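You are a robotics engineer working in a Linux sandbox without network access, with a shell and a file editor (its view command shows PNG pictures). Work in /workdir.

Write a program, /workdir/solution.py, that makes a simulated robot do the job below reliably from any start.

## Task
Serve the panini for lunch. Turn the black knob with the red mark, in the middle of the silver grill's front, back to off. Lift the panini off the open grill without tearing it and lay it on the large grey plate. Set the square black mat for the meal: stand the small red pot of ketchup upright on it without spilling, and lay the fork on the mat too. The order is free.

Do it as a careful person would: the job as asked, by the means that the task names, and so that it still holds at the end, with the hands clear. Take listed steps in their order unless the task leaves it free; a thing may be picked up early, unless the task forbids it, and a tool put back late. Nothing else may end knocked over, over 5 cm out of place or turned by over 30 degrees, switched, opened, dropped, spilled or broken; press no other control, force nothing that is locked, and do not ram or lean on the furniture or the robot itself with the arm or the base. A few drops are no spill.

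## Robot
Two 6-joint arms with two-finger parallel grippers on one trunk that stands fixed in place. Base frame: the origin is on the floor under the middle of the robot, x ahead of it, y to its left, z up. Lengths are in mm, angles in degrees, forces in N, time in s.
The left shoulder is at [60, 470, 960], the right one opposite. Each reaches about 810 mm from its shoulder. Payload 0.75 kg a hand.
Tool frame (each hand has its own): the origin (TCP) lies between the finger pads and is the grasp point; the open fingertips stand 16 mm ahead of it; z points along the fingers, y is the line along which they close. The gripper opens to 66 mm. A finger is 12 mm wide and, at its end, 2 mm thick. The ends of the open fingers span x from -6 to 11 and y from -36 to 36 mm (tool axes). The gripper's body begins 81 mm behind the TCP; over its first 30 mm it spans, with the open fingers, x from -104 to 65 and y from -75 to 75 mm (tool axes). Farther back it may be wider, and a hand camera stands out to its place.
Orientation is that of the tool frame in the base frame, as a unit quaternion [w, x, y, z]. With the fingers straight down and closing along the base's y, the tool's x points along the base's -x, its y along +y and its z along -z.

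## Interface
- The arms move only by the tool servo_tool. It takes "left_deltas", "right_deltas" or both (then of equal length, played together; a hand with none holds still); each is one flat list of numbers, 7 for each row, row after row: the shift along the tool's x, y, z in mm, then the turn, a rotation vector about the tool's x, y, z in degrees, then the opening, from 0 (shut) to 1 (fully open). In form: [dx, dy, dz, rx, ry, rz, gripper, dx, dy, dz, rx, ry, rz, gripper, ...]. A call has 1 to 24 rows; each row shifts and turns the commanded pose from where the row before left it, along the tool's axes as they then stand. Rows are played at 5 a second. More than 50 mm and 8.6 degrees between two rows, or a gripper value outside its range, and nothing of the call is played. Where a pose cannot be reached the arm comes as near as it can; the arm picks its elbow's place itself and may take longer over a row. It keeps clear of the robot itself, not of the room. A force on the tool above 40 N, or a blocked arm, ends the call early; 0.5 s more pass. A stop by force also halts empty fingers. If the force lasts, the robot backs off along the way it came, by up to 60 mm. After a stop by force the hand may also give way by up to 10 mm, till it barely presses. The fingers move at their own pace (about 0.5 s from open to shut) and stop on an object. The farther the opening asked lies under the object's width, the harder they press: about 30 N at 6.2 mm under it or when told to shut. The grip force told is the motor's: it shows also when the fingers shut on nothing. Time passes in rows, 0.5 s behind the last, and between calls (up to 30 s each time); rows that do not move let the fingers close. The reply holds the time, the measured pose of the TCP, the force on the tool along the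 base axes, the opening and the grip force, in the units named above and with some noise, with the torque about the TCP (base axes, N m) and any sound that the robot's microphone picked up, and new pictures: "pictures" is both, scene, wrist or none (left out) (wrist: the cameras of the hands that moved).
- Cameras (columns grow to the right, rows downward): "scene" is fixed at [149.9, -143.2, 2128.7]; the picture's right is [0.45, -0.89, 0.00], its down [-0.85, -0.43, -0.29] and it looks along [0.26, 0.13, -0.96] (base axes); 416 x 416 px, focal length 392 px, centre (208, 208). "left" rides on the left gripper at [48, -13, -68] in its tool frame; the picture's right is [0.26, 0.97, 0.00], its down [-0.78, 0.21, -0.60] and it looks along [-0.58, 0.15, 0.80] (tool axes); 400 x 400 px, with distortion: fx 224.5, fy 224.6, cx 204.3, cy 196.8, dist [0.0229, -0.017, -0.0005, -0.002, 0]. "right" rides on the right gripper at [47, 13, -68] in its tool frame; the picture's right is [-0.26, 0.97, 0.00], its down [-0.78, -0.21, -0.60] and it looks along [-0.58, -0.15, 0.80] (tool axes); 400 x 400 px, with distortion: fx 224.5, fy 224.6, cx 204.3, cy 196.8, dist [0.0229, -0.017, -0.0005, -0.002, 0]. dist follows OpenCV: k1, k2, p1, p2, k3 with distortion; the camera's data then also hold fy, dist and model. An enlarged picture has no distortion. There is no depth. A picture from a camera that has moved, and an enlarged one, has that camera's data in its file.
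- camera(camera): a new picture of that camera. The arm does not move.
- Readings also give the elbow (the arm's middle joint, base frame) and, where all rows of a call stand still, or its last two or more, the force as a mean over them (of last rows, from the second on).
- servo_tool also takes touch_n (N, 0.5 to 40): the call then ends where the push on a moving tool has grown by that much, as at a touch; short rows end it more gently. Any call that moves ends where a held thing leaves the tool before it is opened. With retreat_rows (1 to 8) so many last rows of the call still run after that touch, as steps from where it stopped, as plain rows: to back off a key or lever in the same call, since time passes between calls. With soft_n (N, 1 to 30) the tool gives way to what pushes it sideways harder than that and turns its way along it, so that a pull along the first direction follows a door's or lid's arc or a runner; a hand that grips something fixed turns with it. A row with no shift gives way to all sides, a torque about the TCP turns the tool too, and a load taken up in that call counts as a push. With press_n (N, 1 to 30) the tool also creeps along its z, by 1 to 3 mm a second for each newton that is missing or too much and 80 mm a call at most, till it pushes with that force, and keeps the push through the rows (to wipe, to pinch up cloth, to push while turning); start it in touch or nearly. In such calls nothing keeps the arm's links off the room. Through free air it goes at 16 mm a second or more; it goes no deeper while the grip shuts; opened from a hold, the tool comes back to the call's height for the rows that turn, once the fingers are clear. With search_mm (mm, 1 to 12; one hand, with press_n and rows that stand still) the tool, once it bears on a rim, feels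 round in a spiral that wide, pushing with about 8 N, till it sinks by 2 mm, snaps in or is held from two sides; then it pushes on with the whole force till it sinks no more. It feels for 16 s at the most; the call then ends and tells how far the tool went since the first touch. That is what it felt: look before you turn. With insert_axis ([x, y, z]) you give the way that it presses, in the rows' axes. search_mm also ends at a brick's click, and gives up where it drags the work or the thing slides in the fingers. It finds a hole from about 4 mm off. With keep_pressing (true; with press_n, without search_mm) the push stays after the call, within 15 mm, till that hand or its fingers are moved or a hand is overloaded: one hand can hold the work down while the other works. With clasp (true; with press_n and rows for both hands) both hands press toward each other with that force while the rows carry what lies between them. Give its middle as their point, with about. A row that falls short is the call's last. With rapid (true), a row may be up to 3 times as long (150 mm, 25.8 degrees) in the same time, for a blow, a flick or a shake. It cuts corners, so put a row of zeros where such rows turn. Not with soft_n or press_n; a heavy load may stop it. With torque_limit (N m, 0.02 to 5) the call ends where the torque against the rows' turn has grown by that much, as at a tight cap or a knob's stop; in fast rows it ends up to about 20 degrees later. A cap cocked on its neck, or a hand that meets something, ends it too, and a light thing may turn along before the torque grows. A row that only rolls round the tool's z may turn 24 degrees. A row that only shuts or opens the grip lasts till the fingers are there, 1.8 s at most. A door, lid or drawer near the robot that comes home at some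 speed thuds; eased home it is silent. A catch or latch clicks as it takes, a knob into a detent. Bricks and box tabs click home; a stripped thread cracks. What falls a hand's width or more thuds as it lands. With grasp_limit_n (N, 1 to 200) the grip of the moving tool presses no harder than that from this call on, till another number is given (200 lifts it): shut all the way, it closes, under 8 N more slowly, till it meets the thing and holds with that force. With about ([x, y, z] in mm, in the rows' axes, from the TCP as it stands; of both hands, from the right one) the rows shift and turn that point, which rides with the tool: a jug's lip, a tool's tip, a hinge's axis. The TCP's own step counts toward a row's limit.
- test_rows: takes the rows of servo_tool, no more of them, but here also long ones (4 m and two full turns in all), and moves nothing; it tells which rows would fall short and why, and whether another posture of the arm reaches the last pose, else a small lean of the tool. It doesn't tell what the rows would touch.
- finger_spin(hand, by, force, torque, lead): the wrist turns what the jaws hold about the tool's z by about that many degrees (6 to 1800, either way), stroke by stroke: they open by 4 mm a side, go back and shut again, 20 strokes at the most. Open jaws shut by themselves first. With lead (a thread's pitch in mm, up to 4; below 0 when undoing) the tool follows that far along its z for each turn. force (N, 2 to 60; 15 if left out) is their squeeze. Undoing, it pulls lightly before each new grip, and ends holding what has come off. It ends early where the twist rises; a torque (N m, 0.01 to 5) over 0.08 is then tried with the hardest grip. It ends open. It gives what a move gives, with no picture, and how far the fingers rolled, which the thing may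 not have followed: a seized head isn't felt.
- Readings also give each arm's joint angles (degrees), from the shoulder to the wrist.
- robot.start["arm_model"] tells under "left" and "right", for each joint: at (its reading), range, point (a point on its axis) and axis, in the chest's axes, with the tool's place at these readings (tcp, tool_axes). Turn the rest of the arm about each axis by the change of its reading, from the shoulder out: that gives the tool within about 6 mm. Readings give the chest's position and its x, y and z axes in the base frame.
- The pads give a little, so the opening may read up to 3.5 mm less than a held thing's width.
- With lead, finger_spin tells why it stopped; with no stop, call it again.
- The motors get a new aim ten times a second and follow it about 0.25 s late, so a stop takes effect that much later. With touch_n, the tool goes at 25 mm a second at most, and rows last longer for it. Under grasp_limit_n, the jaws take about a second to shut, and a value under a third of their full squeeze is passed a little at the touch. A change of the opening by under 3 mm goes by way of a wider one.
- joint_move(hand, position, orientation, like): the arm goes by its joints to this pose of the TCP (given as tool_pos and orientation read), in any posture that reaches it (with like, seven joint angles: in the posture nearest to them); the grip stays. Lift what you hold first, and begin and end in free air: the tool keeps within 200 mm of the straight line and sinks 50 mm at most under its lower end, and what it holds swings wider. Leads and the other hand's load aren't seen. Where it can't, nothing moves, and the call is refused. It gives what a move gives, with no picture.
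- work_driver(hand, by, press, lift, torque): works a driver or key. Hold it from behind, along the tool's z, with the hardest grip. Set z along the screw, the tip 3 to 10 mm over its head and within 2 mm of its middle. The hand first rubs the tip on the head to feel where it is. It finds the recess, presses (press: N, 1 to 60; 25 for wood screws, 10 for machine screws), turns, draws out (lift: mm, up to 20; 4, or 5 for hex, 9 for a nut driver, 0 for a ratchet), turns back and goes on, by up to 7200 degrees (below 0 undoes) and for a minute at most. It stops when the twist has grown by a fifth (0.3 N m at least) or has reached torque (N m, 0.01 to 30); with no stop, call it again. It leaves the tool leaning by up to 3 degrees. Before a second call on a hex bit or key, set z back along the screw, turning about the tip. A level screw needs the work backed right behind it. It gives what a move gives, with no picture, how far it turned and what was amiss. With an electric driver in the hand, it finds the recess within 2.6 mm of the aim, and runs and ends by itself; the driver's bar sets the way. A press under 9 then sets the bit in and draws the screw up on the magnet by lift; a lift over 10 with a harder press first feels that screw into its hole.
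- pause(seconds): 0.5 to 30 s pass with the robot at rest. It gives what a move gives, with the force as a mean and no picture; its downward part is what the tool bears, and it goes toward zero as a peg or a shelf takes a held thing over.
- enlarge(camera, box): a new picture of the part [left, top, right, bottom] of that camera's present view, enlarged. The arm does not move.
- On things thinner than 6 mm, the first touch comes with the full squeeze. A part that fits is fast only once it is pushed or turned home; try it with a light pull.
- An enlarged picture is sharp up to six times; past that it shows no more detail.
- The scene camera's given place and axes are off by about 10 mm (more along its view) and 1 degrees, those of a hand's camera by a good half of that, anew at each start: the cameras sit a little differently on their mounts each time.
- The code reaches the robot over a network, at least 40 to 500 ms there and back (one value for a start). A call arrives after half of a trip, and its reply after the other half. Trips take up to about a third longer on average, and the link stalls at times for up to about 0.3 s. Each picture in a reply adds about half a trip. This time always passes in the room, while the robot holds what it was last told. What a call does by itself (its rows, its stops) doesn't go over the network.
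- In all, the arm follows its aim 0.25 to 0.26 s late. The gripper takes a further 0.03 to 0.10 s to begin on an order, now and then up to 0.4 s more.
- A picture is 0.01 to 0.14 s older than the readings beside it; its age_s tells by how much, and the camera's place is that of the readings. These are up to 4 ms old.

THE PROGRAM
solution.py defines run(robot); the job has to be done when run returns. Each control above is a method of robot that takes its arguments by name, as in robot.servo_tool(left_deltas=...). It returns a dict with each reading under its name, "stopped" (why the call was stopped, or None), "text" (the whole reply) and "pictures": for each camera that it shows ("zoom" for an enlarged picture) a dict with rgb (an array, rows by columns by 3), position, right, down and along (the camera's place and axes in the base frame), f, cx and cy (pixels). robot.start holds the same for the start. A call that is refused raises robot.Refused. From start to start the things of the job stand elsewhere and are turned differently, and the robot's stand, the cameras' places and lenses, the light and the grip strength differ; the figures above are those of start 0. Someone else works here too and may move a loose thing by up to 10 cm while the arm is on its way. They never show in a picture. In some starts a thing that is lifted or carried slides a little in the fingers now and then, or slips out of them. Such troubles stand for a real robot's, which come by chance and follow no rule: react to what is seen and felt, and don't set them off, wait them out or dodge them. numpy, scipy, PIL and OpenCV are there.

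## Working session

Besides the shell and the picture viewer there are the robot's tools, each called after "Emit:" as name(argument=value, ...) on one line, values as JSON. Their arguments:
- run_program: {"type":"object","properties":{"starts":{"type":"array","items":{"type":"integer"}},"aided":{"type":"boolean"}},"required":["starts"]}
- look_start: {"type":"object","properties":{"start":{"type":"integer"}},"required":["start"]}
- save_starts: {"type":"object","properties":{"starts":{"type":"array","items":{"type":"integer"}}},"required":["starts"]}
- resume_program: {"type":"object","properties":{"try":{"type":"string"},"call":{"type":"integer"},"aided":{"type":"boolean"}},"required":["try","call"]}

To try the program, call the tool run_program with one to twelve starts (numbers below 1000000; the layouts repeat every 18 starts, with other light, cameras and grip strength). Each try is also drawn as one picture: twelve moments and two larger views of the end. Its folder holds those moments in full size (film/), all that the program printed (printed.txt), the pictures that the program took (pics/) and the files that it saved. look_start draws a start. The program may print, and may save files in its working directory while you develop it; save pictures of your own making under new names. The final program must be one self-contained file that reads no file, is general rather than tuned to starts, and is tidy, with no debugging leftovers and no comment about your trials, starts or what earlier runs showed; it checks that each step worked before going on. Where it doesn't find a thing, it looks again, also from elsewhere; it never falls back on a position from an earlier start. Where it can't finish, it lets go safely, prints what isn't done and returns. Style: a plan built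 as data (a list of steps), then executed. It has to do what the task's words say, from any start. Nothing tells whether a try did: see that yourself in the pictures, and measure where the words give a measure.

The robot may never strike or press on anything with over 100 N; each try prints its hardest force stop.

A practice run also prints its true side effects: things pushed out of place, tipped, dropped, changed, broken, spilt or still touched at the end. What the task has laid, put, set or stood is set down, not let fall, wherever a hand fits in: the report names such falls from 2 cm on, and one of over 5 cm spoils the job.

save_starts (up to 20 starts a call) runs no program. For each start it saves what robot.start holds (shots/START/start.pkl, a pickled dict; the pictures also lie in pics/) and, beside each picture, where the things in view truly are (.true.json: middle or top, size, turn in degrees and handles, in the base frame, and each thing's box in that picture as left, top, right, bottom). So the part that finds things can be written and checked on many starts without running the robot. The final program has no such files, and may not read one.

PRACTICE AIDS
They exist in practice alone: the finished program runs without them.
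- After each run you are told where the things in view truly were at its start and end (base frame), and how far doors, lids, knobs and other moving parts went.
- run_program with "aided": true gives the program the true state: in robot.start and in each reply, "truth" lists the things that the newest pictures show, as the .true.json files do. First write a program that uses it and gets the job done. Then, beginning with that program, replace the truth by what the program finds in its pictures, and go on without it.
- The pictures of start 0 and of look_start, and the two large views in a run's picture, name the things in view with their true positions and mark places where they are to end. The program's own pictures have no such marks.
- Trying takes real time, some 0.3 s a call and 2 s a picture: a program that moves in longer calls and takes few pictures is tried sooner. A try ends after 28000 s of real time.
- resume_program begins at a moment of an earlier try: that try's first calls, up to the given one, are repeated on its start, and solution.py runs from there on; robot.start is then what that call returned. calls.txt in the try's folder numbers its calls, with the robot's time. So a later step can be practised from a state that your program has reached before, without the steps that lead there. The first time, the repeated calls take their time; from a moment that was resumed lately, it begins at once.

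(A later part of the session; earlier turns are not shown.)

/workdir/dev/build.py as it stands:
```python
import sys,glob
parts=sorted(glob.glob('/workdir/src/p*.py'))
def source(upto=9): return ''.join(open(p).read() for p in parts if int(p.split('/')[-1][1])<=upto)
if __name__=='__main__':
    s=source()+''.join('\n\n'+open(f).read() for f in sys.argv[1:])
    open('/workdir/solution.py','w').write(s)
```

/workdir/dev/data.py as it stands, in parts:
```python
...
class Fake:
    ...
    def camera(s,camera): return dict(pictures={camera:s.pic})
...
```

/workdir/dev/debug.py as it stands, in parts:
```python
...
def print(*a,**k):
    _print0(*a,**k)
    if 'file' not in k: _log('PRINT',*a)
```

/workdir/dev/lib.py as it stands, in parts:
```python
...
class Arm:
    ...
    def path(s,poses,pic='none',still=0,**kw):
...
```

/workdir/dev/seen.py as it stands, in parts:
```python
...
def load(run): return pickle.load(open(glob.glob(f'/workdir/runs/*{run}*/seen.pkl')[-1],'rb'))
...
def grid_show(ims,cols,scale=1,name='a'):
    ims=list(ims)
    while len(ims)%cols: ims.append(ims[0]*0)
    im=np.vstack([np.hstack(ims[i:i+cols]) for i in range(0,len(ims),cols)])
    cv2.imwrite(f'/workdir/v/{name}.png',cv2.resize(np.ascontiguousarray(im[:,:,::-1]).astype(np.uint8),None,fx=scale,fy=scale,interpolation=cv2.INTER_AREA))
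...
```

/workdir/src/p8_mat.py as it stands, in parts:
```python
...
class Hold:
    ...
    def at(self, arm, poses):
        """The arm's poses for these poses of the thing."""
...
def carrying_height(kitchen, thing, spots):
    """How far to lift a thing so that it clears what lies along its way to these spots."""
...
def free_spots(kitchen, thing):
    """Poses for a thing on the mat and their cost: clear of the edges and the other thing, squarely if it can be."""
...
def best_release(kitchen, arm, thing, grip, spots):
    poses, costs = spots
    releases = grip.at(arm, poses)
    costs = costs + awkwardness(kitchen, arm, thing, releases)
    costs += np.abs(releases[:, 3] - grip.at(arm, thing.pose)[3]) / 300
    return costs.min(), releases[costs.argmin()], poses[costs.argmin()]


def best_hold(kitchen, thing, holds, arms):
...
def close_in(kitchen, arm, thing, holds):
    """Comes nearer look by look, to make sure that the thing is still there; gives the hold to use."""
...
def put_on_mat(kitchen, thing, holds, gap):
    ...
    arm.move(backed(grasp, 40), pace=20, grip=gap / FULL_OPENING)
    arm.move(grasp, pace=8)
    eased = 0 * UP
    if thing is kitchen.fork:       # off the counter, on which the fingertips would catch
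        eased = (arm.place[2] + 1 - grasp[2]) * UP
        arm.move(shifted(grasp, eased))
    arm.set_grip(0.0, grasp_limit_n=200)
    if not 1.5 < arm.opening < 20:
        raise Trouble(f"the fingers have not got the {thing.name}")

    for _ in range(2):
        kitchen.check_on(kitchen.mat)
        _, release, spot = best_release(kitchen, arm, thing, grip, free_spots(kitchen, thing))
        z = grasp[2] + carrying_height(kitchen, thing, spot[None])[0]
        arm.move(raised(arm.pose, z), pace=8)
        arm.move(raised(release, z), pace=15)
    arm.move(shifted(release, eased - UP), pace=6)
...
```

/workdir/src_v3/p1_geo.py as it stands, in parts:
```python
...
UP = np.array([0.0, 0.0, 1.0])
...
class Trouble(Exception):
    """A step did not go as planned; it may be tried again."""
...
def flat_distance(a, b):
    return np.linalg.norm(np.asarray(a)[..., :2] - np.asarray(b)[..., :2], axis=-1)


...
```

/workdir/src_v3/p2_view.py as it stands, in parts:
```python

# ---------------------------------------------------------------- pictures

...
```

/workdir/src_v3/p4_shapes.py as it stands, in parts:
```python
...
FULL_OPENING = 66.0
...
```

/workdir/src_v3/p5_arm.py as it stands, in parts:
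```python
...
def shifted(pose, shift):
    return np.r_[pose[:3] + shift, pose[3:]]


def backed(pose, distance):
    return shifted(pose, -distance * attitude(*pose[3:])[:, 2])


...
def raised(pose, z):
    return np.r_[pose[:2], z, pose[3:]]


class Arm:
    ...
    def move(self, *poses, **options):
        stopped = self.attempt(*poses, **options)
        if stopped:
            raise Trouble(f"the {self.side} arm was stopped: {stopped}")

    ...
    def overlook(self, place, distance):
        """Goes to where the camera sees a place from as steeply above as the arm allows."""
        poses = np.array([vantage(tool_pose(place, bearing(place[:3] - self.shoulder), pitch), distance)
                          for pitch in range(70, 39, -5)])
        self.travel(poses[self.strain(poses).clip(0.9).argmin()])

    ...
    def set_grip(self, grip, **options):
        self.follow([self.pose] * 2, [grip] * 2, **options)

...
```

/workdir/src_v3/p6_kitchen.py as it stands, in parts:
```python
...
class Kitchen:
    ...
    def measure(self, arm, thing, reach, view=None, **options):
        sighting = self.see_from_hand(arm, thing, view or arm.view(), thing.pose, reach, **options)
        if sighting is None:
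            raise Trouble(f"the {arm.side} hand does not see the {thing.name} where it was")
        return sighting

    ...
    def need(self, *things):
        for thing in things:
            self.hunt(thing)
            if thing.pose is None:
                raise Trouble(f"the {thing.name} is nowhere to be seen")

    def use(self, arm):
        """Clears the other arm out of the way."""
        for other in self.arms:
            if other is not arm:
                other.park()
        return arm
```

```bash
cd /workdir; cp good_031_final.py solution.py; python dev/sumlog.py 033 | cut -c1-300; awk '$1>=128 && $1<=190' runs/033_start68/log.txt | cut -c1-165 | head -70
```

```text
68 K81 t:36.3 K38 t:8.3 K1 d s:33.3 p:7.1 p:5.0 p:5.9 [#66 MAT s 0.64] ! the pot is out of reach! ! the pot is out of reach! ! the pot is out of reach! ! the pot is out of reach! ! the pot is out of reach! ! the pot is out of reach! ! stand the pot of ketchup on the mat!
80 K80 t:35.7 K38 t:8.8 K0 d s:34.0>30.9 [#38 FORK h 0.53] ! the left hand does not see the fork where it! p:6.6 p:7.0
101 K79 t:36.0 K39 t:8.8 K0 d s:31.3 p:7.2 p:6.1
102 K80 t:35.9 K38 t:8.8 K0 d s:32.9 p:8.1 p:5.7
7001 K80 t:35.9 K38 t:8.3 K0 d s:32.9 p:7.1 p:4.7
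7002 K80 t:35.6 K37 t:8.8 K-1 d s:34.3>31.2 p:7.8 p:5.9
7003 K80 t:35.6 K38 t:8.0 K1 d s:34.1 p:7.0 p:6.0
7004 K79 t:35.2 K38 t:8.5 K0 d s:34.7>32.0 p:7.0 p:6.3
7005 K81 t:36.0 K39 t:8.8 K3 d s:34.6>31.8 p:7.1 p:5.7
7006 K80 t:35.6 K37 t:8.2 K-1 d s:34.4>32.1 p:6.6 p:6.0
7007 K80 t:35.8 K37 t:8.4 K-1 d s:34.4>31.7 p:7.3 p:4.9
7008 K81 t:36.0 K41 t:8.8 K0 d s:34.6>31.9 p:7.0 p:4.6
128 180.3 l park:650 [ 200.  680. 1190.   50.   90.    0.] off [0.9 0.5 1.2] w 66.0/66 g 0.1 F [ -5.  -9. -15.] 
138 180.3    SEE#43 PLATE scene 1.00 [ 416.6 -161.6  916.9    0. ] from [540.   0. 917.   0.] offs [ 0.  -0.   8.4  0.  -0.  -0. ] 0.1s
138 180.3    SEE#44 PANINI scene 1.00 [ 433.6 -155.2  917.   -29.3] from [ 417. -162.  917.    0.] offs [-0.  -0.  -0.7  0.   0.   0. ] 0.3s
138 180.3    SEE#45 MAT scene 1.00 [584.8 168.2 915.9  86.2] from [540.   0. 916.   0.] offs [-0.  -0.  11.3 -0.  -0.  -0. ] 0.6s
138 180.3    SEE#46 POT scene 0.94 [356.3 182.4 909.9   0. ] from [540.   0. 910.   0.] offs [-0. -0.  6.  0. -0.  0.] 0.4s
138 180.3    SEE#47 FORK scene 1.10 [588.  248.  910.   -4.1] from [540.   0. 910.   0.] offs [0. 0. 0. 0. 0. 0.] 13.3s
139 191.7 l close_in:1112 [ 255.  270. 1093.  -46.   70.    0.] off [-0.6  1.9  3.8] w 66.0/66 g 0.0 F [ 4. -2.  8.] 
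141 192.8    SEE#48 POT hand 0.81 [343.2 179.  909.8   0. ] from [344. 179. 910.   0.] offs [-1.1  0.4 -0.3  3.2  0.4  1.8] 0.3s
142 195.2 l close_in:1119 [ 259.  240. 1041.  -60.   60.    0.] off [-0.1  2.  -0.2] w 66.0/66 g 0.1 F [ 0. -2.  7.] 
144 196.3    SEE#49 POT hand 0.78 [344.2 178.6 910.1   0. ] from [343. 179. 910.   0.] offs [-1.1  0.3 -0.2  3.   0.3  1.6] 0.3s
144 196.3    SEE#50 POT hand 0.78 [344.2 178.6 910.1   0. ] from [343. 179. 910.   0.] offs [-1.1  0.3 -0.2  3.   0.3  1.6] 0.3s
145 198.1 l close_in:1119 [280. 205. 995. -60.  60.   0.] off [ 0.1  2.9 -0.9] w 66.0/66 g 0.1 F [1. 1. 7.] 
147 199.2    SEE#51 POT hand 0.73 [345.4 180.  910.4   0. ] from [344. 179. 910.   0.] offs [-1.   0.3  0.1  2.8 -0.1  1.7] 0.1s
147 199.2    SEE#52 POT hand 0.73 [345.4 180.  910.4   0. ] from [344. 179. 910.   0.] offs [-1.   0.3  0.1  2.8 -0.1  1.7] 0.1s
148 200.4 l put_on_mat:1142 [298. 178. 988. -60.  60.   0.] off [0.1 0.6 0.5] w 36.4/36 g 0.0 F [-8. 11. -4.] 
149 202.3 l put_on_mat:1143 [308. 161. 953. -60.  60.   0.] off [-1.4 -0.6 -1.4] w 36.4/36 g 0.0 F [-0. -1.  7.] 
150 203.5 l put_on_mat:1148 [308. 161. 953. -60.  60.   0.] off [-0.9 -0.9 -1.6] w 5.0/0 g 33.2 F [ 1. -1.  6.] 
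151 203.5    SEE#53 MAT scene 1.00 [584.9 168.8 915.9  86.1] from [585. 168. 916.   0.] offs [-0. -0. 12. -0. -0. -0.] 0.5s
152 205.2 l put_on_mat:1156 [308. 161. 981. -60.  60.   0.] off [-1.8  0.2 -4.8] w 4.0/0 g 33.0 F [  0.  -1. -13.] 
153 208.4 l put_on_mat:1157 [492. 116. 981. -65.  60.   0.] off [-2.9 -1.  -0.9] w 4.0/0 g 32.7 F [-21.  10.  -6.] 
154 208.4    SEE#54 MAT scene 0.83 [711.8 155.7 915.9 -84.1] from [585. 169. 916.   0.] offs [-0.  -0.  12.9  0.  -0.   0. ] 0.3s
155 209.5 l put_on_mat:1156 [492. 116. 981. -65.  60.   0.] off [-2.2 -1.5 -0.3] w 4.0/0 g 32.7 F [-8.  4. -0.] 
156 211.7 l put_on_mat:1157 [601. 122. 981. -54.  60.   0.] off [-7.9 -8.2  2.1] w 4.0/0 g 32.6 F [-34.  15.  -6.] 
157 213.3 l put_on_mat:1158 [601. 122. 958. -54.  60.   0.] off [-9.1 -9.8 10.7] w 4.0/0 g 33.3 F [ 16. -13.   5.] 
158 214.6 l put_on_mat:1159 [601. 122. 958. -54.  60.   0.] off [-4.4 -2.6 10.1] w 22.3/22 g 1.1 F [ 8. -6.  2.] 
159 216.0 l put_on_mat:1160 [588. 141. 997. -54.  60.   0.] off [-1.1  1.9 -2.5] w 21.6/22 g 0.1 F [ 28. -16.   4.] 
160 217.0 l put_on_mat:1161 [ 588.  141. 1047.  -54.   60.    0.] off [-0.1  2.4  0.2] w 21.6/22 g 0.1 F [-30.  14. -12.] 
161 221.4 l park:650 [ 200.  680. 1190.   50.   90.    0.] off [ 1.5 -3.8 -1.6] w 63.9/66 g 0.0 F [ -5. -10. -15.] 
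171 221.4    SEE#55 PLATE scene 0.98 [ 416.6 -161.5  916.9    0. ] from [540.   0. 917.   0.] offs [ 0.  -0.   8.5  0.  -0.  -0. ] 0.1s
171 221.4    SEE#56 PANINI scene 1.00 [ 433.6 -155.2  917.   -29.3] from [ 417. -161.  917.    0.] offs [-0.  -0.  -0.7  0.   0.   0. ] 0.2s
171 221.4    SEE#57 MAT scene 0.77 [814.3 172.4 915.9 -81.6] from [540.   0. 916.   0.] offs [-0.  -0.  10.9  0.  -0.   0. ] 0.2s
171 221.4    SEE#58 POT scene 1.00 [631.4 137.6 909.9   0. ] from [540.   0. 910.   0.] offs [-0.  -0.  10.1  0.  -0.  -0. ] 0.2s
171 221.4    SEE#59 FORK scene 1.09 [800.  252.  910.    8.3] from [540.   0. 910.   0.] offs [0. 0. 0. 0. 0. 0.] 3.8s
172 231.4 l close_in:1112 [ 510.  199. 1093.  -31.   70.    0.] off [-3.8  0.5 12.6] w 63.9/66 g 0.0 F [-1.  1.  0.] 
174 232.5    SEE#60 POT hand 0.92 [619.4 136.9 909.8   0. ] from [619. 133. 910.   0.] offs [-1.1 -0.   0.2  3.1 -0.   1.5] 0.1s
175 234.0 l close_in:1119 [ 510.  174. 1029.  -40.   52.    0.] off [ 1.8 -0.4 -0.6] w 63.9/66 g 0.0 F [ 18. -12.   4.] 
177 235.1    SEE#61 POT hand 0.78 [620.7 136.8 909.8   0. ] from [619. 137. 910.   0.] offs [-1.  -0.1  0.2  2.9 -0.   1.4] 0.1s
177 235.1    SEE#62 POT hand 0.78 [620.7 136.8 909.8   0. ] from [619. 137. 910.   0.] offs [-1.  -0.1  0.2  2.9 -0.   1.4] 0.1s
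178 236.3 l close_in:1119 [547. 144. 989. -40.  52.   0.] off [ 0.6 -0.1  0.4] w 63.9/66 g 0.1 F [-16.  10.  -3.] 
180 237.4    SEE#63 POT hand 0.70 [622.3 138.2 910.2   0. ] from [621. 137. 910.   0.] offs [-1.   0.   0.2  2.8 -0.2  1.5] 0.0s
180 237.4    SEE#64 POT hand 0.70 [622.3 138.2 910.2   0. ] from [621. 137. 910.   0.] offs [-1.   0.   0.2  2.8 -0.2  1.5] 0.0s
181 239.2 l put_on_mat:1142 [574. 124. 984. -40.  52.   0.] off [-0.8  0.6  0.4] w 36.0/36 g 0.1 F [-21.  12.  -4.] 
182 240.8 l put_on_mat:1143 [593. 108. 953. -40.  52.   0.] off [-0.4  0.5  2.5] w 36.0/36 g 0.1 F [-19.  13.  -2.] 
183 242.0 l put_on_mat:1148 [593. 108. 953. -40.  52.   0.] off [ 1.1 -0.1  3.5] w 5.9/0 g 33.2 F [-21.  14.  -1.] 
184 242.0    SEE#65 MAT scene 0.80 [814.3 172.7 915.9 -81.7] from [814. 172. 916.   0.] offs [-0.  -0.  11.6  0.  -0.   0. ] 0.2s
185 243.6 l put_on_mat:1156 [593. 108. 981. -40.  52.   0.] off [-1.7  0.2 -9.9] w 5.9/0 g 33.1 F [ -1.   1. -12.] 
186 245.8 l put_on_mat:1157 [696. 119. 981. -47.  52.   0.] off [-28.2  13.1 -12.2] w 5.9/0 g 32.8 F [-12.   4.  -1.] 
187 245.8    SEE#66 MAT scene 0.64 [802.6 170.9 915.9 -81.5] from [814. 173. 916.   0.] offs [-0. -0. 10.  0. -0. -0.] 0.1s
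188 246.9 l put_on_mat:1156 [696. 119. 981. -47.  52.   0.] off [-27.9  13.2 -12.7] w 5.9/0 g 33.2 F [-10.   4.  -1.] 
189 247.7 l put_on_mat:1157 [696. 119. 981. -47.  52.   0.] off [-27.9  13.2 -12.7] w 5.9/0 g 33.2 F [-10.   3.  -1.] 
190 249.1 l put_on_mat:1158 [696. 119. 958. -47.  52.   0.] off [-20.9  10.5   3.8] w 5.9/0 g 32.9 F [ 9. -3. 10.] 
```

View /workdir/runs/033_start68/film.png

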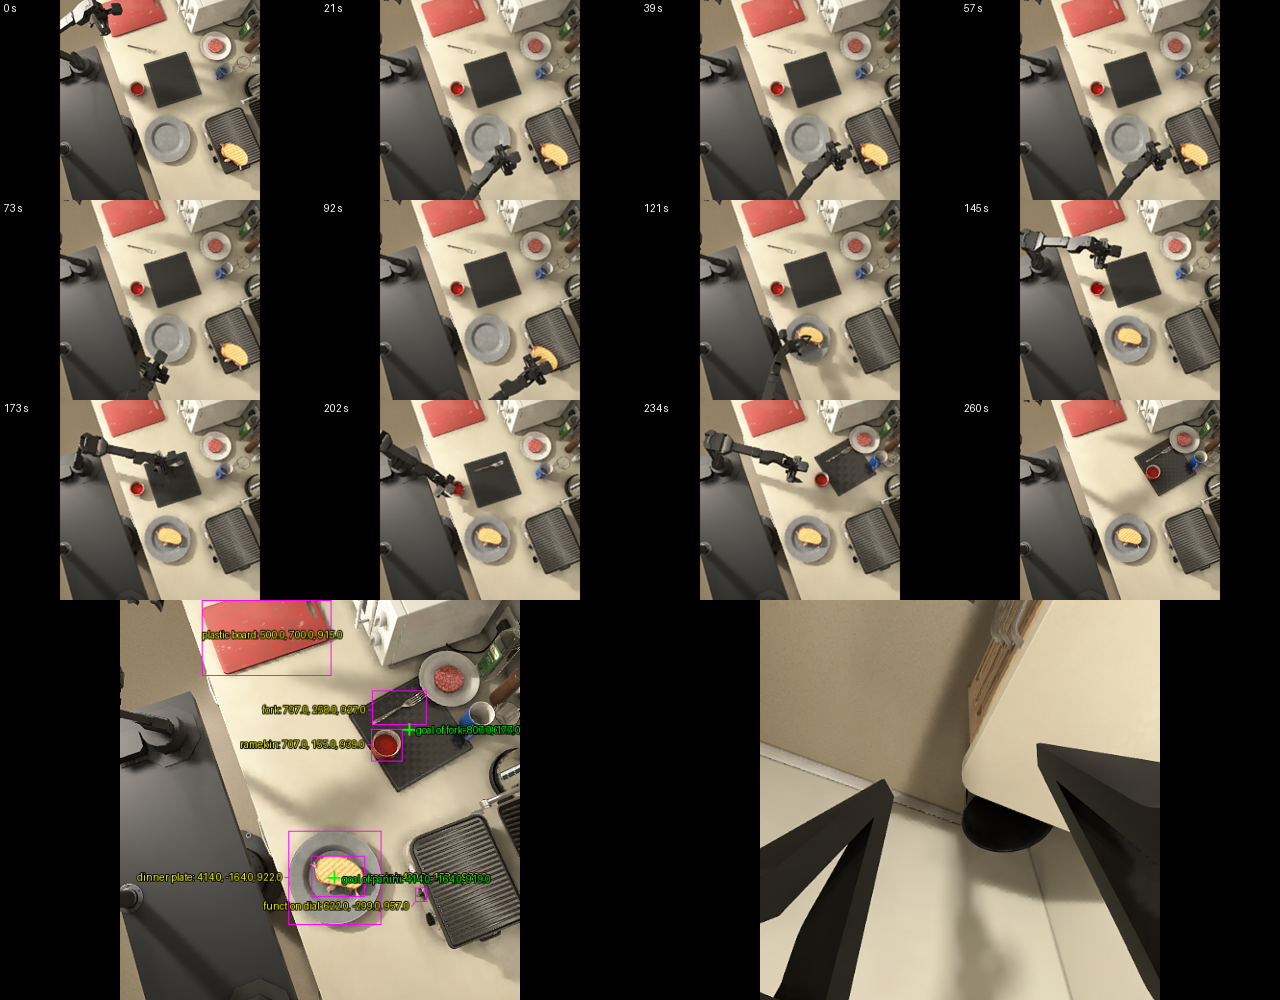

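```bash
cd /workdir; cat > /tmp/c.py <<'E'
import sys; sys.path.insert(0,'/workdir/dev')
from seen import *
S=load('033_start68'); T=load('030_start96')
ims=[cv2.resize(S[i]['picture']['rgb'],(500,500)) for i in (53,54,66)]
print(S[54]['picture']['rgb'].shape)
grid_show(ims,3)
E
python /tmp/c.py; for f in runs/028_start68 runs/029_start88 runs/029_start77 runs/027_start62; do echo $f; grep -E "put_on_mat|STOP" $f/log.txt | awk '$1>140' | grep -E "/0 g|STOP" | cut -c1-150 | head -14; done
```

```text
(416, 416, 3)
runs/028_start68
151 203.8 l put_on_mat:1141 [308. 161. 955. -60.  60.   0.] off [-0.5 -0.1  0.2] w 4.6/0 g 32.6 F [ 1. -3.  0.] 
153 205.5 l put_on_mat:1149 [308. 161. 982. -60.  60.   0.] off [-0.9  1.1 -4.9] w 4.7/0 g 33.3 F [  2.  -1. -14.] 
154 208.5 STOP stopped in row 13 (left hand): the held thing left the tool; the commanded pose is now the measured one
154 208.5 l put_on_mat:1150 [492. 116. 982. -66.  60.   0.] off [-36.6   8.2  -9.3] w 0.1/0 g 25.8 F [ 18. -12.   2.] stopped in row 13 (left hand): t
182 239.9 l put_on_mat:1141 [386. 135. 961. -40.  60.   0.] off [ 1.1  0.9 -0.1] w 5.4/0 g 33.0 F [-3.  3. -0.] 
184 241.6 l put_on_mat:1149 [386. 135. 988. -40.  60.   0.] off [-0.2  1.5 -1.1] w 0.1/0 g 25.9 F [ -0.   1. -11.] 
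185 242.7 STOP stopped in row 3 (left hand): the held thing left the tool; the commanded pose is now the measured one
185 242.7 l put_on_mat:1150 [500. 103. 988. -46.  60.   0.] off [-105.5   29.2   -3.3] w 0.1/0 g 26.1 F [ 13. -12.   1.] stopped in row 3 (left hand):
213 274.4 l put_on_mat:1141 [361. 146. 956. -60.  60.   0.] off [-1.4 -1.6  0.5] w 4.6/0 g 33.0 F [-0. -0. -0.] 
215 276.1 l put_on_mat:1149 [361. 146. 982. -60.  60.   0.] off [-1.8  0.7 -6. ] w 4.6/0 g 32.8 F [  1.   0. -13.] 
216 278.6 l put_on_mat:1150 [492. 116. 982. -66.  60.   0.] off [-2.2  0.9 -2.8] w 4.6/0 g 33.0 F [-19.  11.  -7.] 
218 279.6 l put_on_mat:1149 [492. 116. 982. -66.  60.   0.] off [-1.5  0.7 -2.4] w 4.6/0 g 32.7 F [-18.  10.  -7.] 
219 280.5 l put_on_mat:1150 [492. 116. 982. -66.  60.   0.] off [-1.3  0.7 -2.3] w 4.6/0 g 33.2 F [-17.  10.  -7.] 
220 281.9 l put_on_mat:1151 [492. 116. 961. -66.  60.   0.] off [-0.5  1.3  1.1] w 4.6/0 g 32.7 F [ 6. -4. 10.] 
runs/029_start88
151 237.6 l put_on_mat:1144 [302. 185. 956. -40.  60.   0.] off [0.6 0.5 1.6] w 5.2/0 g 33.0 F [ 2. -4. -0.] 
153 240.2 l put_on_mat:1152 [ 302.  185. 1002.  -40.   60.    0.] off [ 0.3  1.  -1.7] w 0.0/0 g 24.5 F [  1.   0. -10.] 
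154 241.2 STOP stopped in row 1 (left hand): the held thing left the tool; the commanded pose is now the measured one
154 241.2 l put_on_mat:1153 [ 550.  180. 1002.  -44.   60.    0.] off [-246.6    5.6   -0.7] w 0.0/0 g 25.0 F [ 4. -3.  4.] stopped in row 1 (left han
182 280.3 l put_on_mat:1144 [300. 181. 955. -40.  60.   0.] off [ 0.4  1.4 -0.9] w 4.9/0 g 33.3 F [ 1.  0. -0.] 
184 283.0 l put_on_mat:1152 [ 300.  181. 1002.  -40.   60.    0.] off [ 0.   2.4 -5.3] w 4.6/0 g 32.4 F [  1.  -2. -13.] 
185 285.5 STOP stopped in row 9 (left hand): the held thing left the tool; the commanded pose is now the measured one
185 285.5 l put_on_mat:1153 [ 550.  180. 1002.  -44.   60.    0.] off [-146.7   -1.1   -7.3] w 0.0/0 g 22.2 F [ 14. -10.   2.] stopped in row 9 (left 
213 324.1 l put_on_mat:1144 [336. 168. 953. -40.  60.   0.] off [ 0.6  1.4 -1.3] w 4.8/0 g 32.7 F [-1.  3.  4.] 
215 326.9 l put_on_mat:1152 [ 336.  168. 1002.  -40.   60.    0.] off [ 0.   1.4 -6.2] w 4.5/0 g 32.8 F [  1.  -1. -14.] 
216 330.7 l put_on_mat:1153 [ 550.  180. 1002.  -44.   60.    0.] off [-1.6  0.5 -3.8] w 4.5/0 g 32.9 F [-20.  10.  -9.] 
218 332.3 l put_on_mat:1152 [ 550.  180. 1002.  -44.   60.    0.] off [-1.   0.3 -3.5] w 4.5/0 g 32.8 F [-19.   9.  -8.] 
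219 333.3 l put_on_mat:1153 [ 550.  180. 1002.  -44.   60.    0.] off [-0.8  0.3 -3.3] w 4.5/0 g 33.0 F [-18.   8.  -7.] 
220 335.8 l put_on_mat:1154 [550. 180. 958. -44.  60.   0.] off [-0.8  0.3 -0.4] w 4.5/0 g 33.6 F [ 4. -3.  7.] 
runs/029_start77
142 189.1 l put_on_mat:1152 [406. 464. 955.  33.  65.   0.] off [ 0.7 -0.  -0.8] w 7.2/0 g 33.2 F [  3.   0. -11.] 
143 193.1 l put_on_mat:1153 [612. 343. 955.   8.  65.   0.] off [-0.4 -1.3  2.1] w 7.2/0 g 32.5 F [-20.   7.  -4.] 
145 194.3 l put_on_mat:1152 [612. 343. 955.   8.  65.   0.] off [-0.3 -1.6  2.2] w 7.2/0 g 33.2 F [-16.   5.  -2.] 
146 195.1 l put_on_mat:1153 [612. 343. 955.   8.  65.   0.] off [-0.2 -1.7  2.2] w 7.2/0 g 33.2 F [-16.   6.  -2.] 
147 196.5 l put_on_mat:1154 [612. 343. 934.   8.  65.   0.] off [-0.2 -2.7  1.6] w 7.2/0 g 33.1 F [ 3. -1.  6.] 
174 226.1 l put_on_mat:1144 [305. 243. 955. -40.  60.   0.] off [-0.4  1.5 -1.2] w 5.2/0 g 32.4 F [-3.  1.  0.] 
176 227.8 l put_on_mat:1152 [305. 243. 982. -40.  60.   0.] off [ 0.2  0.9 -4.6] w 5.1/0 g 33.2 F [  3.  -2. -13.] 
177 229.8 STOP stopped in row 7 (left hand): the held thing left the tool; the commanded pose is now the measured one
177 229.8 l put_on_mat:1153 [545. 198. 982. -47.  60.   0.] off [-169.5   32.1   -6.3] w 0.3/0 g 24.2 F [12. -7.  1.] stopped in row 7 (left hand): th
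205 260.9 l put_on_mat:1144 [317. 237. 954. -40.  60.   0.] off [ 0.3  1.9 -1.2] w 4.6/0 g 33.0 F [ 1. -2.  5.] 
207 262.6 l put_on_mat:1152 [317. 237. 982. -40.  60.   0.] off [-1.   1.3 -5.2] w 4.5/0 g 33.5 F [  1.  -4. -14.] 
208 266.5 l put_on_mat:1153 [545. 198. 982. -47.  60.   0.] off [-2.7  1.3 -2.1] w 4.5/0 g 33.1 F [-18.   7.  -6.] 
210 267.6 l put_on_mat:1152 [545. 198. 982. -47.  60.   0.] off [-2.   1.2 -2.3] w 4.5/0 g 32.7 F [-18.   7.  -6.] 
211 268.5 l put_on_mat:1153 [545. 198. 982. -47.  60.   0.] off [-1.9  1.2 -2.2] w 4.5/0 g 33.0 F [-17.   6.  -6.] 
runs/027_start62
149 236.8 l put_on_mat:1142 [325. 121. 954. -40.  52.   0.] off [-0.5  0.5  1. ] w 6.2/0 g 33.4 F [-7.  9.  0.] 
151 239.0 l put_on_mat:1150 [325. 121. 982. -40.  52.   0.] off [-0.6  2.3 -5.4] w 6.2/0 g 33.3 F [  1.  -0. -13.] 
152 242.2 STOP stopped in row 12 (left hand): the held thing left the tool; the commanded pose is now the measured one
152 242.2 l put_on_mat:1151 [551. 136. 982. -26.  52.   0.] off [-82.   -4.3  -8.2] w 0.1/0 g 25.4 F [ 14. -13.  -1.] stopped in row 12 (left hand): t
179 278.7 l put_on_mat:1142 [345.  87. 954. -60.  52.   0.] off [-0.  -0.8  1.3] w 6.6/0 g 33.0 F [-6. 11.  2.] 
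181 280.8 l put_on_mat:1150 [345.  87. 982. -60.  52.   0.] off [-2.5  0.5 -6.1] w 6.1/0 g 33.2 F [  0.  -0. -12.] 
182 284.0 l put_on_mat:1151 [496.  80. 982. -61.  52.   0.] off [ 0.   1.5 -2.2] w 6.1/0 g 33.2 F [-18.  11.  -7.] 
184 285.8 l put_on_mat:1150 [496.  80. 982. -61.  52.   0.] off [ 0.7  1.3 -1.9] w 6.1/0 g 33.1 F [-10.   9.  -4.] 
185 286.8 l put_on_mat:1151 [496.  80. 982. -61.  52.   0.] off [ 0.8  1.3 -1.8] w 6.1/0 g 33.1 F [-10.   8.  -4.] 
186 288.5 l put_on_mat:1152 [496.  80. 959. -61.  52.   0.] off [1.  1.1 6.1] w 6.1/0 g 32.9 F [ 2. -2. 10.] 
```

View /workdir/v/a.png

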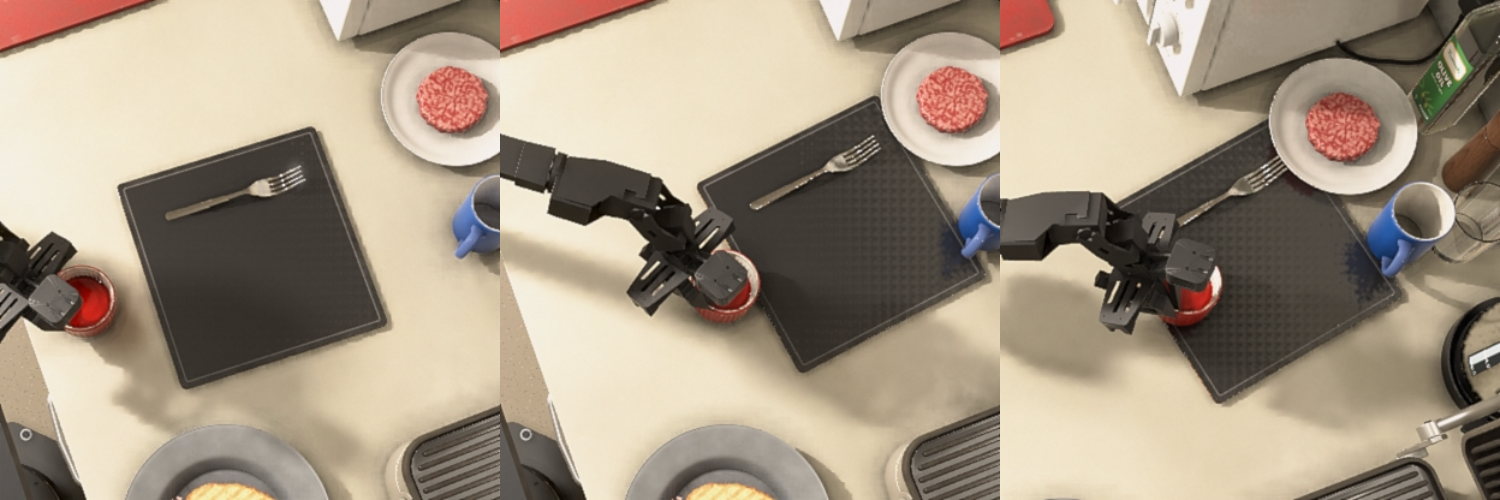

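```bash
cd /workdir; cat > dev/exp_carry.py <<'E'
_HELD=[]
def put_on_mat(kitchen, thing, holds, gap):
    kitchen.need(kitchen.mat, thing)
    arm = kitchen.use(best_hold(kitchen, thing, holds, kitchen.arms)[0])
    if kitchen.mat.measured_by is not arm:
        arm.overlook(kitchen.mat.pose, 280)
        kitchen.measure(arm, kitchen.mat, 140, within=40)
    for other in (kitchen.pot, kitchen.fork):
        if other.in_scene is not None and kitchen.mat.in_scene is not None:
            other.pose = shifted(other.in_scene, kitchen.mat.pose[:3] - kitchen.mat.in_scene[:3])
    grip = close_in(kitchen, arm, thing, holds)
    grasp = grip.at(arm, thing.pose)
    arm.move(backed(grasp, 40), pace=20, grip=gap / FULL_OPENING)
    arm.move(grasp, pace=8)
    arm.set_grip(0.0, grasp_limit_n=200)
    if not 1.5 < arm.opening < 20:
        raise Trouble(f"the fingers have not got the {thing.name}")
    rec=dict(name=thing.name,pose=thing.pose.copy(),shoulder=arm.shoulder,joints=arm.joints,offsets=arm.offsets,mount=arm.mount,grasp=grasp,pics=[]); _HELD.append(rec)
    def snap():
        rec['pics'].append((arm.robot.camera(camera=arm.side)['pictures'][arm.side],arm.opening,_N[1],arm.place))
        pickle.dump(_HELD,open('held.pkl','wb'))
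    snap()
    _, release, spot = best_release(kitchen, arm, thing, grip, free_spots(kitchen, thing))
    z = grasp[2] + carrying_height(kitchen, thing, spot[None])[0]
    try:
        arm.move(raised(arm.pose, z), pace=8); snap()
        for p in np.linspace(arm.pose, raised(release, z), 2+int(flat_distance(arm.pose,release)/40))[1:]:
            arm.move(p, pace=15); snap()
        arm.move(shifted(release, - UP), pace=6); snap()
    except Trouble:
        snap(); raise
    arm.set_grip((arm.opening + 18) / FULL_OPENING)
    arm.move(backed(arm.pose, 45), pace=12)
    arm.move(shifted(arm.pose, 50 * UP))
PLAN=PLAN[3:]
E
python dev/build.py dev/debug.py dev/exp_carry.py
```

```text
(no output)
```

Emit:
run_program(starts=[68,88,77,62,99,100,104,90])

```text
start 68: the program ran to its end; ended at 84 s after 89 calls; force stops 0; side effects: none; picture: runs/034_start68/film.png
truly, at the start (base frame, mm): function dial middle [622.0, -299.0, 957.0], turned to 80.5 degrees (shut 0.0, open 80.0); panini middle [718.0, -368.0, 1024.0]; dinner plate middle [414.0, -164.0, 922.0], turned 5.0 degrees; ramekin middle [348.0, 179.0, 933.0], turned 39.0 degrees; table mat top [577.0, 168.0, 916.0], turned -93.0 degrees; fork middle [465.0, 427.0, 921.0], turned -36.0 degrees; plastic board middle [500.0, 700.0, 915.0], turned 0.0 degrees
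truly, at the end (base frame, mm): function dial middle [622.0, -299.0, 957.0], turned to 80.5 degrees (shut 0.0, open 80.0); panini middle [718.0, -368.0, 1024.0]; dinner plate middle [414.0, -164.0, 922.0], turned 5.0 degrees; ramekin middle [536.0, 207.0, 939.0], turned 39.0 degrees; table mat top [577.0, 168.0, 916.0], turned -93.0 degrees; fork middle [465.0, 427.0, 921.0], turned -36.0 degrees; plastic board middle [500.0, 700.0, 915.0], turned 0.0 degrees
truly, parts that move: function dial turns from 0 (shut) to 80 (open) degrees: 80.5 at the start, 80.5 to 80.5 on the way, 80.5 at the end; microwave power dial turns from 0 (shut) to 180 (open) degrees: 180 at the start, 180 to 180 on the way, 180 at the end; microwave timer dial turns from 0 (shut) to 300 (open) degrees: 0 at the start, 0 to 0 on the way, 0 at the end; middle cabinet drawer slides from 0 (shut) to 475 (open) mm: 0 at the start, 0 to 0 on the way, 0 at the end
stand the pot of ketchup on the mat: the left arm was stopped: stopped in row 3 (left hand): the held thing left the tool; the commanded pose is now the measured one
The panini is served.

start 88: the program ran to its end; ended at 109 s after 91 calls; force stops 0; side effects: none; picture: runs/034_start88/film.png
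truly, at the start (base frame, mm): function dial middle [622.0, -299.0, 957.0], turned to 80.5 degrees (shut 0.0, open 80.0); panini middle [718.0, -368.0, 1024.0]; dinner plate middle [418.0, -143.0, 922.0], turned -95.0 degrees; ramekin middle [335.0, 216.0, 933.0], turned 56.0 degrees; table mat top [560.0, 180.0, 916.0], turned -90.0 degrees; fork middle [496.0, 460.0, 921.0], turned -93.0 degrees; plastic board middle [500.0, 700.0, 915.0], turned 0.0 degrees
truly, at the end (base frame, mm): function dial middle [622.0, -299.0, 957.0], turned to 80.5 degrees (shut 0.0, open 80.0); panini middle [718.0, -368.0, 1024.0]; dinner plate middle [418.0, -143.0, 922.0], turned -95.0 degrees; ramekin middle [535.0, 197.0, 939.0], turned 59.0 degrees; table mat top [560.0, 180.0, 916.0], turned -90.0 degrees; fork middle [496.0, 460.0, 921.0], turned -93.0 degrees; plastic board middle [500.0, 700.0, 915.0], turned 0.0 degrees
truly, parts that move: function dial turns from 0 (shut) to 80 (open) degrees: 80.5 at the start, 80.5 to 80.5 on the way, 80.5 at the end; microwave power dial turns from 0 (shut) to 180 (open) degrees: 180 at the start, 180 to 180 on the way, 180 at the end; microwave timer dial turns from 0 (shut) to 300 (open) degrees: 0 at the start, 0 to 0 on the way, 0 at the end; middle cabinet drawer slides from 0 (shut) to 475 (open) mm: 0 at the start, 0 to 0 on the way, 0 at the end
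stand the pot of ketchup on the mat: the left arm was stopped: stopped in row 1 (left hand): the held thing left the tool; the commanded pose is now the measured one
The panini is served.

start 77: the program ran to its end; ended at 53 s after 59 calls; force stops 0; side effects: none; picture: runs/034_start77/film.png
truly, at the start (base frame, mm): function dial middle [622.0, -248.0, 957.0], turned to 80.5 degrees (shut 0.0, open 80.0); panini middle [718.0, -318.0, 1024.0]; dinner plate middle [422.0, -96.0, 922.0], turned -81.0 degrees; ramekin middle [336.0, 273.0, 933.0], turned 131.0 degrees; table mat top [610.0, 266.0, 916.0], turned 8.0 degrees; fork middle [353.0, 528.0, 921.0], turned -150.0 degrees; heat dial middle [622.0, -320.0, 956.0], turned to 216.0 degrees (shut 0.0, open 216.0); plastic board middle [500.0, 750.0, 915.0], turned 0.0 degrees; top right drawer unit drawer middle [492.0, -490.0, 778.0], slid to 0.0 (shut 0.0, open 475.0); table mat middle [610.0, 266.0, 913.0], turned 8.0 degrees
truly, at the end (base frame, mm): function dial middle [622.0, -248.0, 957.0], turned to 80.5 degrees (shut 0.0, open 80.0); panini middle [718.0, -318.0, 1024.0]; dinner plate middle [422.0, -96.0, 922.0], turned -81.0 degrees; ramekin middle [573.0, 302.0, 939.0], turned 132.0 degrees; table mat top [610.0, 266.0, 916.0], turned 8.0 degrees; fork middle [353.0, 528.0, 921.0], turned -150.0 degrees; plastic board middle [500.0, 750.0, 915.0], turned 0.0 degrees
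truly, parts that move: function dial turns from 0 (shut) to 80 (open) degrees: 80.5 at the start, 80.5 to 80.5 on the way, 80.5 at the end; heat dial turns from 0 (shut) to 216 (open) degrees: 216 at the start, 216 to 216 on the way, 216 at the end; top right drawer unit drawer slides from 0 (shut) to 475 (open) mm: 0 at the start, 0 to 0 on the way, 0 at the end; microwave power dial turns from 0 (shut) to 180 (open) degrees: 180 at the start, 180 to 180 on the way, 180 at the end; microwave timer dial turns from 0 (shut) to 300 (open) degrees: 0 at the start, 0 to 0 on the way, 0 at the end; middle cabinet drawer slides from 0 (shut) to 475 (open) mm: 0 at the start, 0 to 0 on the way, 0 at the end
The panini is served.

start 62: the program ran to its end; ended at 115 s after 100 calls; force stops 0; side effects: table mat was pushed out of place; picture: runs/034_start62/film.png
truly, at the start (base frame, mm): function dial middle [622.0, -299.0, 957.0], turned to 80.5 degrees (shut 0.0, open 80.0); panini middle [718.0, -368.0, 1024.0]; dinner plate middle [400.0, -247.0, 922.0], turned 21.0 degrees; ramekin middle [301.0, 88.0, 933.0], turned 6.0 degrees; table mat top [584.0, 133.0, 916.0], turned -2.0 degrees; fork middle [420.0, 410.0, 921.0], turned 33.0 degrees; plastic board middle [500.0, 700.0, 915.0], turned 0.0 degrees
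truly, at the end (base frame, mm): function dial middle [622.0, -299.0, 957.0], turned to 80.5 degrees (shut 0.0, open 80.0); panini middle [718.0, -368.0, 1024.0]; dinner plate middle [400.0, -247.0, 922.0], turned 21.0 degrees; ramekin middle [689.0, 213.0, 939.0], turned 16.0 degrees; table mat top [735.0, 167.0, 916.0], turned -4.0 degrees; fork middle [420.0, 410.0, 921.0], turned 33.0 degrees; plastic board middle [500.0, 700.0, 915.0], turned 0.0 degrees
truly, parts that move: function dial turns from 0 (shut) to 80 (open) degrees: 80.5 at the start, 80.5 to 80.5 on the way, 80.5 at the end; microwave power dial turns from 0 (shut) to 180 (open) degrees: 180 at the start, 180 to 180 on the way, 180 at the end; middle cabinet drawer slides from 0 (shut) to 475 (open) mm: 0 at the start, 0 to 0 on the way, 0 at the end; microwave timer dial turns from 0 (shut) to 300 (open) degrees: 0 at the start, 0 to 0 on the way, 0 at the end
The panini is served.

start 99: the program ran to its end; ended at 64 s after 61 calls; force stops 0; side effects: none; picture: runs/034_start99/film.png
truly, at the start (base frame, mm): function dial middle [622.0, -248.0, 957.0], turned to 80.5 degrees (shut 0.0, open 80.0); panini middle [718.0, -318.0, 1024.0]; dinner plate middle [421.0, -127.0, 922.0], turned -51.0 degrees; ramekin middle [306.0, 208.0, 933.0], turned -134.0 degrees; table mat top [560.0, 230.0, 916.0], turned -90.0 degrees; fork middle [520.0, 511.0, 921.0], turned -134.0 degrees; heat dial middle [622.0, -320.0, 956.0], turned to 216.0 degrees (shut 0.0, open 216.0); table mat middle [560.0, 230.0, 913.0], turned -90.0 degrees; top right drawer unit drawer middle [492.0, -490.0, 778.0], slid to 0.0 (shut 0.0, open 475.0)
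truly, at the end (base frame, mm): function dial middle [622.0, -248.0, 957.0], turned to 80.5 degrees (shut 0.0, open 80.0); panini middle [718.0, -318.0, 1024.0]; dinner plate middle [421.0, -127.0, 922.0], turned -51.0 degrees; ramekin middle [538.0, 267.0, 939.0], turned -136.0 degrees; table mat top [560.0, 230.0, 916.0], turned -90.0 degrees; fork middle [520.0, 511.0, 921.0], turned -134.0 degrees; plastic board middle [500.0, 750.0, 915.0], turned 0.0 degrees
truly, parts that move: function dial turns from 0 (shut) to 80 (open) degrees: 80.5 at the start, 80.5 to 80.5 on the way, 80.5 at the end; heat dial turns from 0 (shut) to 216 (open) degrees: 216 at the start, 216 to 216 on the way, 216 at the end; top right drawer unit drawer slides from 0 (shut) to 475 (open) mm: 0 at the start, 0 to 0 on the way, 0 at the end; microwave power dial turns from 0 (shut) to 180 (open) degrees: 180 at the start, 180 to 180 on the way, 180 at the end; middle cabinet drawer slides from 0 (shut) to 475 (open) mm: 0 at the start, 0 to 0 on the way, 0 at the end; microwave timer dial turns from 0 (shut) to 300 (open) degrees: 0 at the start, 0 to 0 on the way, 0 at the end
The panini is served.

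start 100: the program ran to its end; ended at 53 s after 59 calls; force stops 0; side effects: none; picture: runs/034_start100/film.png
truly, at the start (base frame, mm): function dial middle [622.0, -298.0, 957.0], turned to 80.5 degrees (shut 0.0, open 80.0); panini middle [718.0, -368.0, 1024.0]; dinner plate middle [412.0, -220.0, 922.0], turned 77.0 degrees; ramekin middle [319.0, 94.0, 933.0], turned 25.0 degrees; table mat top [580.0, 132.0, 916.0], turned 3.0 degrees; fork middle [381.0, 466.0, 921.0], turned -147.0 degrees; plastic board middle [500.0, 700.0, 915.0], turned 0.0 degrees; heat dial middle [622.0, -370.0, 956.0], turned to 216.0 degrees (shut 0.0, open 216.0)
truly, at the end (base frame, mm): function dial middle [622.0, -298.0, 957.0], turned to 80.5 degrees (shut 0.0, open 80.0); panini middle [718.0, -368.0, 1024.0]; dinner plate middle [412.0, -220.0, 922.0], turned 77.0 degrees; ramekin middle [538.0, 154.0, 939.0], turned 28.0 degrees; table mat top [580.0, 132.0, 916.0], turned 3.0 degrees; fork middle [381.0, 466.0, 921.0], turned -147.0 degrees; plastic board middle [500.0, 700.0, 915.0], turned 0.0 degrees
truly, parts that move: function dial turns from 0 (shut) to 80 (open) degrees: 80.5 at the start, 80.5 to 80.5 on the way, 80.5 at the end; heat dial turns from 0 (shut) to 216 (open) degrees: 216 at the start, 216 to 216 on the way, 216 at the end; microwave power dial turns from 0 (shut) to 180 (open) degrees: 180 at the start, 180 to 180 on the way, 180 at the end; microwave timer dial turns from 0 (shut) to 300 (open) degrees: 0 at the start, 0 to 0 on the way, 0 at the end; middle cabinet drawer slides from 0 (shut) to 475 (open) mm: 0 at the start, 0 to 0 on the way, 0 at the end
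The panini is served.

start 104: the program ran to its end; ended at 71 s after 57 calls; force stops 0; side effects: none; picture: runs/034_start104/film.png
truly, at the start (base frame, mm): function dial middle [622.0, -298.0, 957.0], turned to 80.5 degrees (shut 0.0, open 80.0); panini middle [718.0, -368.0, 1024.0]; dinner plate middle [414.0, -164.0, 922.0], turned 5.0 degrees; ramekin middle [348.0, 179.0, 933.0], turned 39.0 degrees; table mat top [577.0, 168.0, 916.0], turned -93.0 degrees; fork middle [465.0, 427.0, 921.0], turned -36.0 degrees; plastic board middle [500.0, 700.0, 915.0], turned 0.0 degrees
truly, at the end (base frame, mm): function dial middle [622.0, -298.0, 957.0], turned to 80.5 degrees (shut 0.0, open 80.0); panini middle [718.0, -368.0, 1024.0]; dinner plate middle [414.0, -164.0, 922.0], turned 5.0 degrees; ramekin middle [539.0, 207.0, 939.0], turned 41.0 degrees; table mat top [577.0, 168.0, 916.0], turned -93.0 degrees; fork middle [465.0, 427.0, 921.0], turned -36.0 degrees; plastic board middle [500.0, 700.0, 915.0], turned 0.0 degrees
truly, parts that move: function dial turns from 0 (shut) to 80 (open) degrees: 80.5 at the start, 80.5 to 80.5 on the way, 80.5 at the end; microwave power dial turns from 0 (shut) to 180 (open) degrees: 180 at the start, 180 to 180 on the way, 180 at the end; middle cabinet drawer slides from 0 (shut) to 475 (open) mm: 0 at the start, 0 to 0 on the way, 0 at the end; microwave timer dial turns from 0 (shut) to 300 (open) degrees: 0 at the start, 0 to 0 on the way, 0 at the end
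The panini is served.

start 90: the program ran to its end; ended at 48 s after 59 calls; force stops 0; side effects: none; picture: runs/034_start90/film.png
truly, at the start (base frame, mm): function dial middle [672.0, -298.0, 957.0], turned to 80.5 degrees (shut 0.0, open 80.0); panini middle [768.0, -368.0, 1024.0]; dinner plate middle [439.0, -227.0, 922.0], turned -101.0 degrees; ramekin middle [348.0, 83.0, 933.0], turned 9.0 degrees; table mat top [571.0, 156.0, 916.0], turned -90.0 degrees; fork middle [532.0, 470.0, 921.0], turned 38.0 degrees; plastic board middle [550.0, 700.0, 915.0], turned 0.0 degrees
truly, at the end (base frame, mm): function dial middle [672.0, -298.0, 957.0], turned to 80.5 degrees (shut 0.0, open 80.0); panini middle [768.0, -368.0, 1024.0]; dinner plate middle [439.0, -227.0, 922.0], turned -101.0 degrees; ramekin middle [526.0, 198.0, 939.0], turned 12.0 degrees; table mat top [571.0, 156.0, 916.0], turned -90.0 degrees; fork middle [532.0, 470.0, 921.0], turned 38.0 degrees
truly, parts that move: function dial turns from 0 (shut) to 80 (open) degrees: 80.5 at the start, 80.5 to 80.5 on the way, 80.5 at the end; middle cabinet drawer slides from 0 (shut) to 475 (open) mm: 0 at the start, 0 to 0 on the way, 0 at the end
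The panini is served.
```

```bash
cd /workdir; cp good_031_final.py solution.py; cat > /tmp/d.py <<'E'
import sys; sys.path.insert(0,'/workdir/dev')
from seen import *
rows=[]
for s in (62,68,88,90):
    H=pickle.load(open(f'/workdir/runs/034_start{s}/held.pkl','rb'))
    for r in H:
        print(s,r['grasp'],[ '%.1f@%.0f'%(p[1],p[2]) for p in r['pics']])
        ims=[cv2.resize(p[0]['rgb'],(200,200)) for p in r['pics']][:9]
        if len(rows)<5: rows+=ims+[ims[0]*0]*(9-len(ims))
        elif len(rows)<45 : rows+=ims+[ims[0]*0]*(9-len(ims))
grid_show(rows,9)
E
python /tmp/d.py
```

```text
62 [264.4  67.1 953.  -60.   60.    0. ] ['6.1@37', '5.6@39', '5.6@41', '5.6@43', '11.2@45', '4.8@47', '4.8@49', '4.8@51', '4.8@52', '3.9@54']
62 [510.8 129.8 952.6 -40.   52.    0. ] ['5.8@89', '5.8@91', '5.7@93', '5.7@95', '5.7@96', '5.7@98', '5.7@100']
68 [310.  158.9 953.3 -60.   70.    0. ] ['4.6@31', '4.6@32', '8.8@34', '0.1@35']
68 [343.7 163.5 953.3 -60.   70.    0. ] ['5.5@65', '4.6@67', '4.5@68', '4.2@70', '4.2@71', '4.2@73', '4.2@74']
88 [296.2 191.9 953.3 -60.   80.    0. ] ['5.9@38', '5.3@40', '5.3@42', '8.4@44', '0.0@45']
88 [357.4 191.1 955.8 -40.   70.    0. ] ['4.8@82', '4.3@84', '4.3@86', '4.3@88', '4.3@90', '4.3@92', '4.3@94']
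90 [318.8  62.3 953.3 -60.   70.    0. ] ['5.6@29', '5.1@31', '5.1@32', '5.1@33', '5.1@35', '5.1@36', '5.1@37', '5.0@38', '5.2@40']
```

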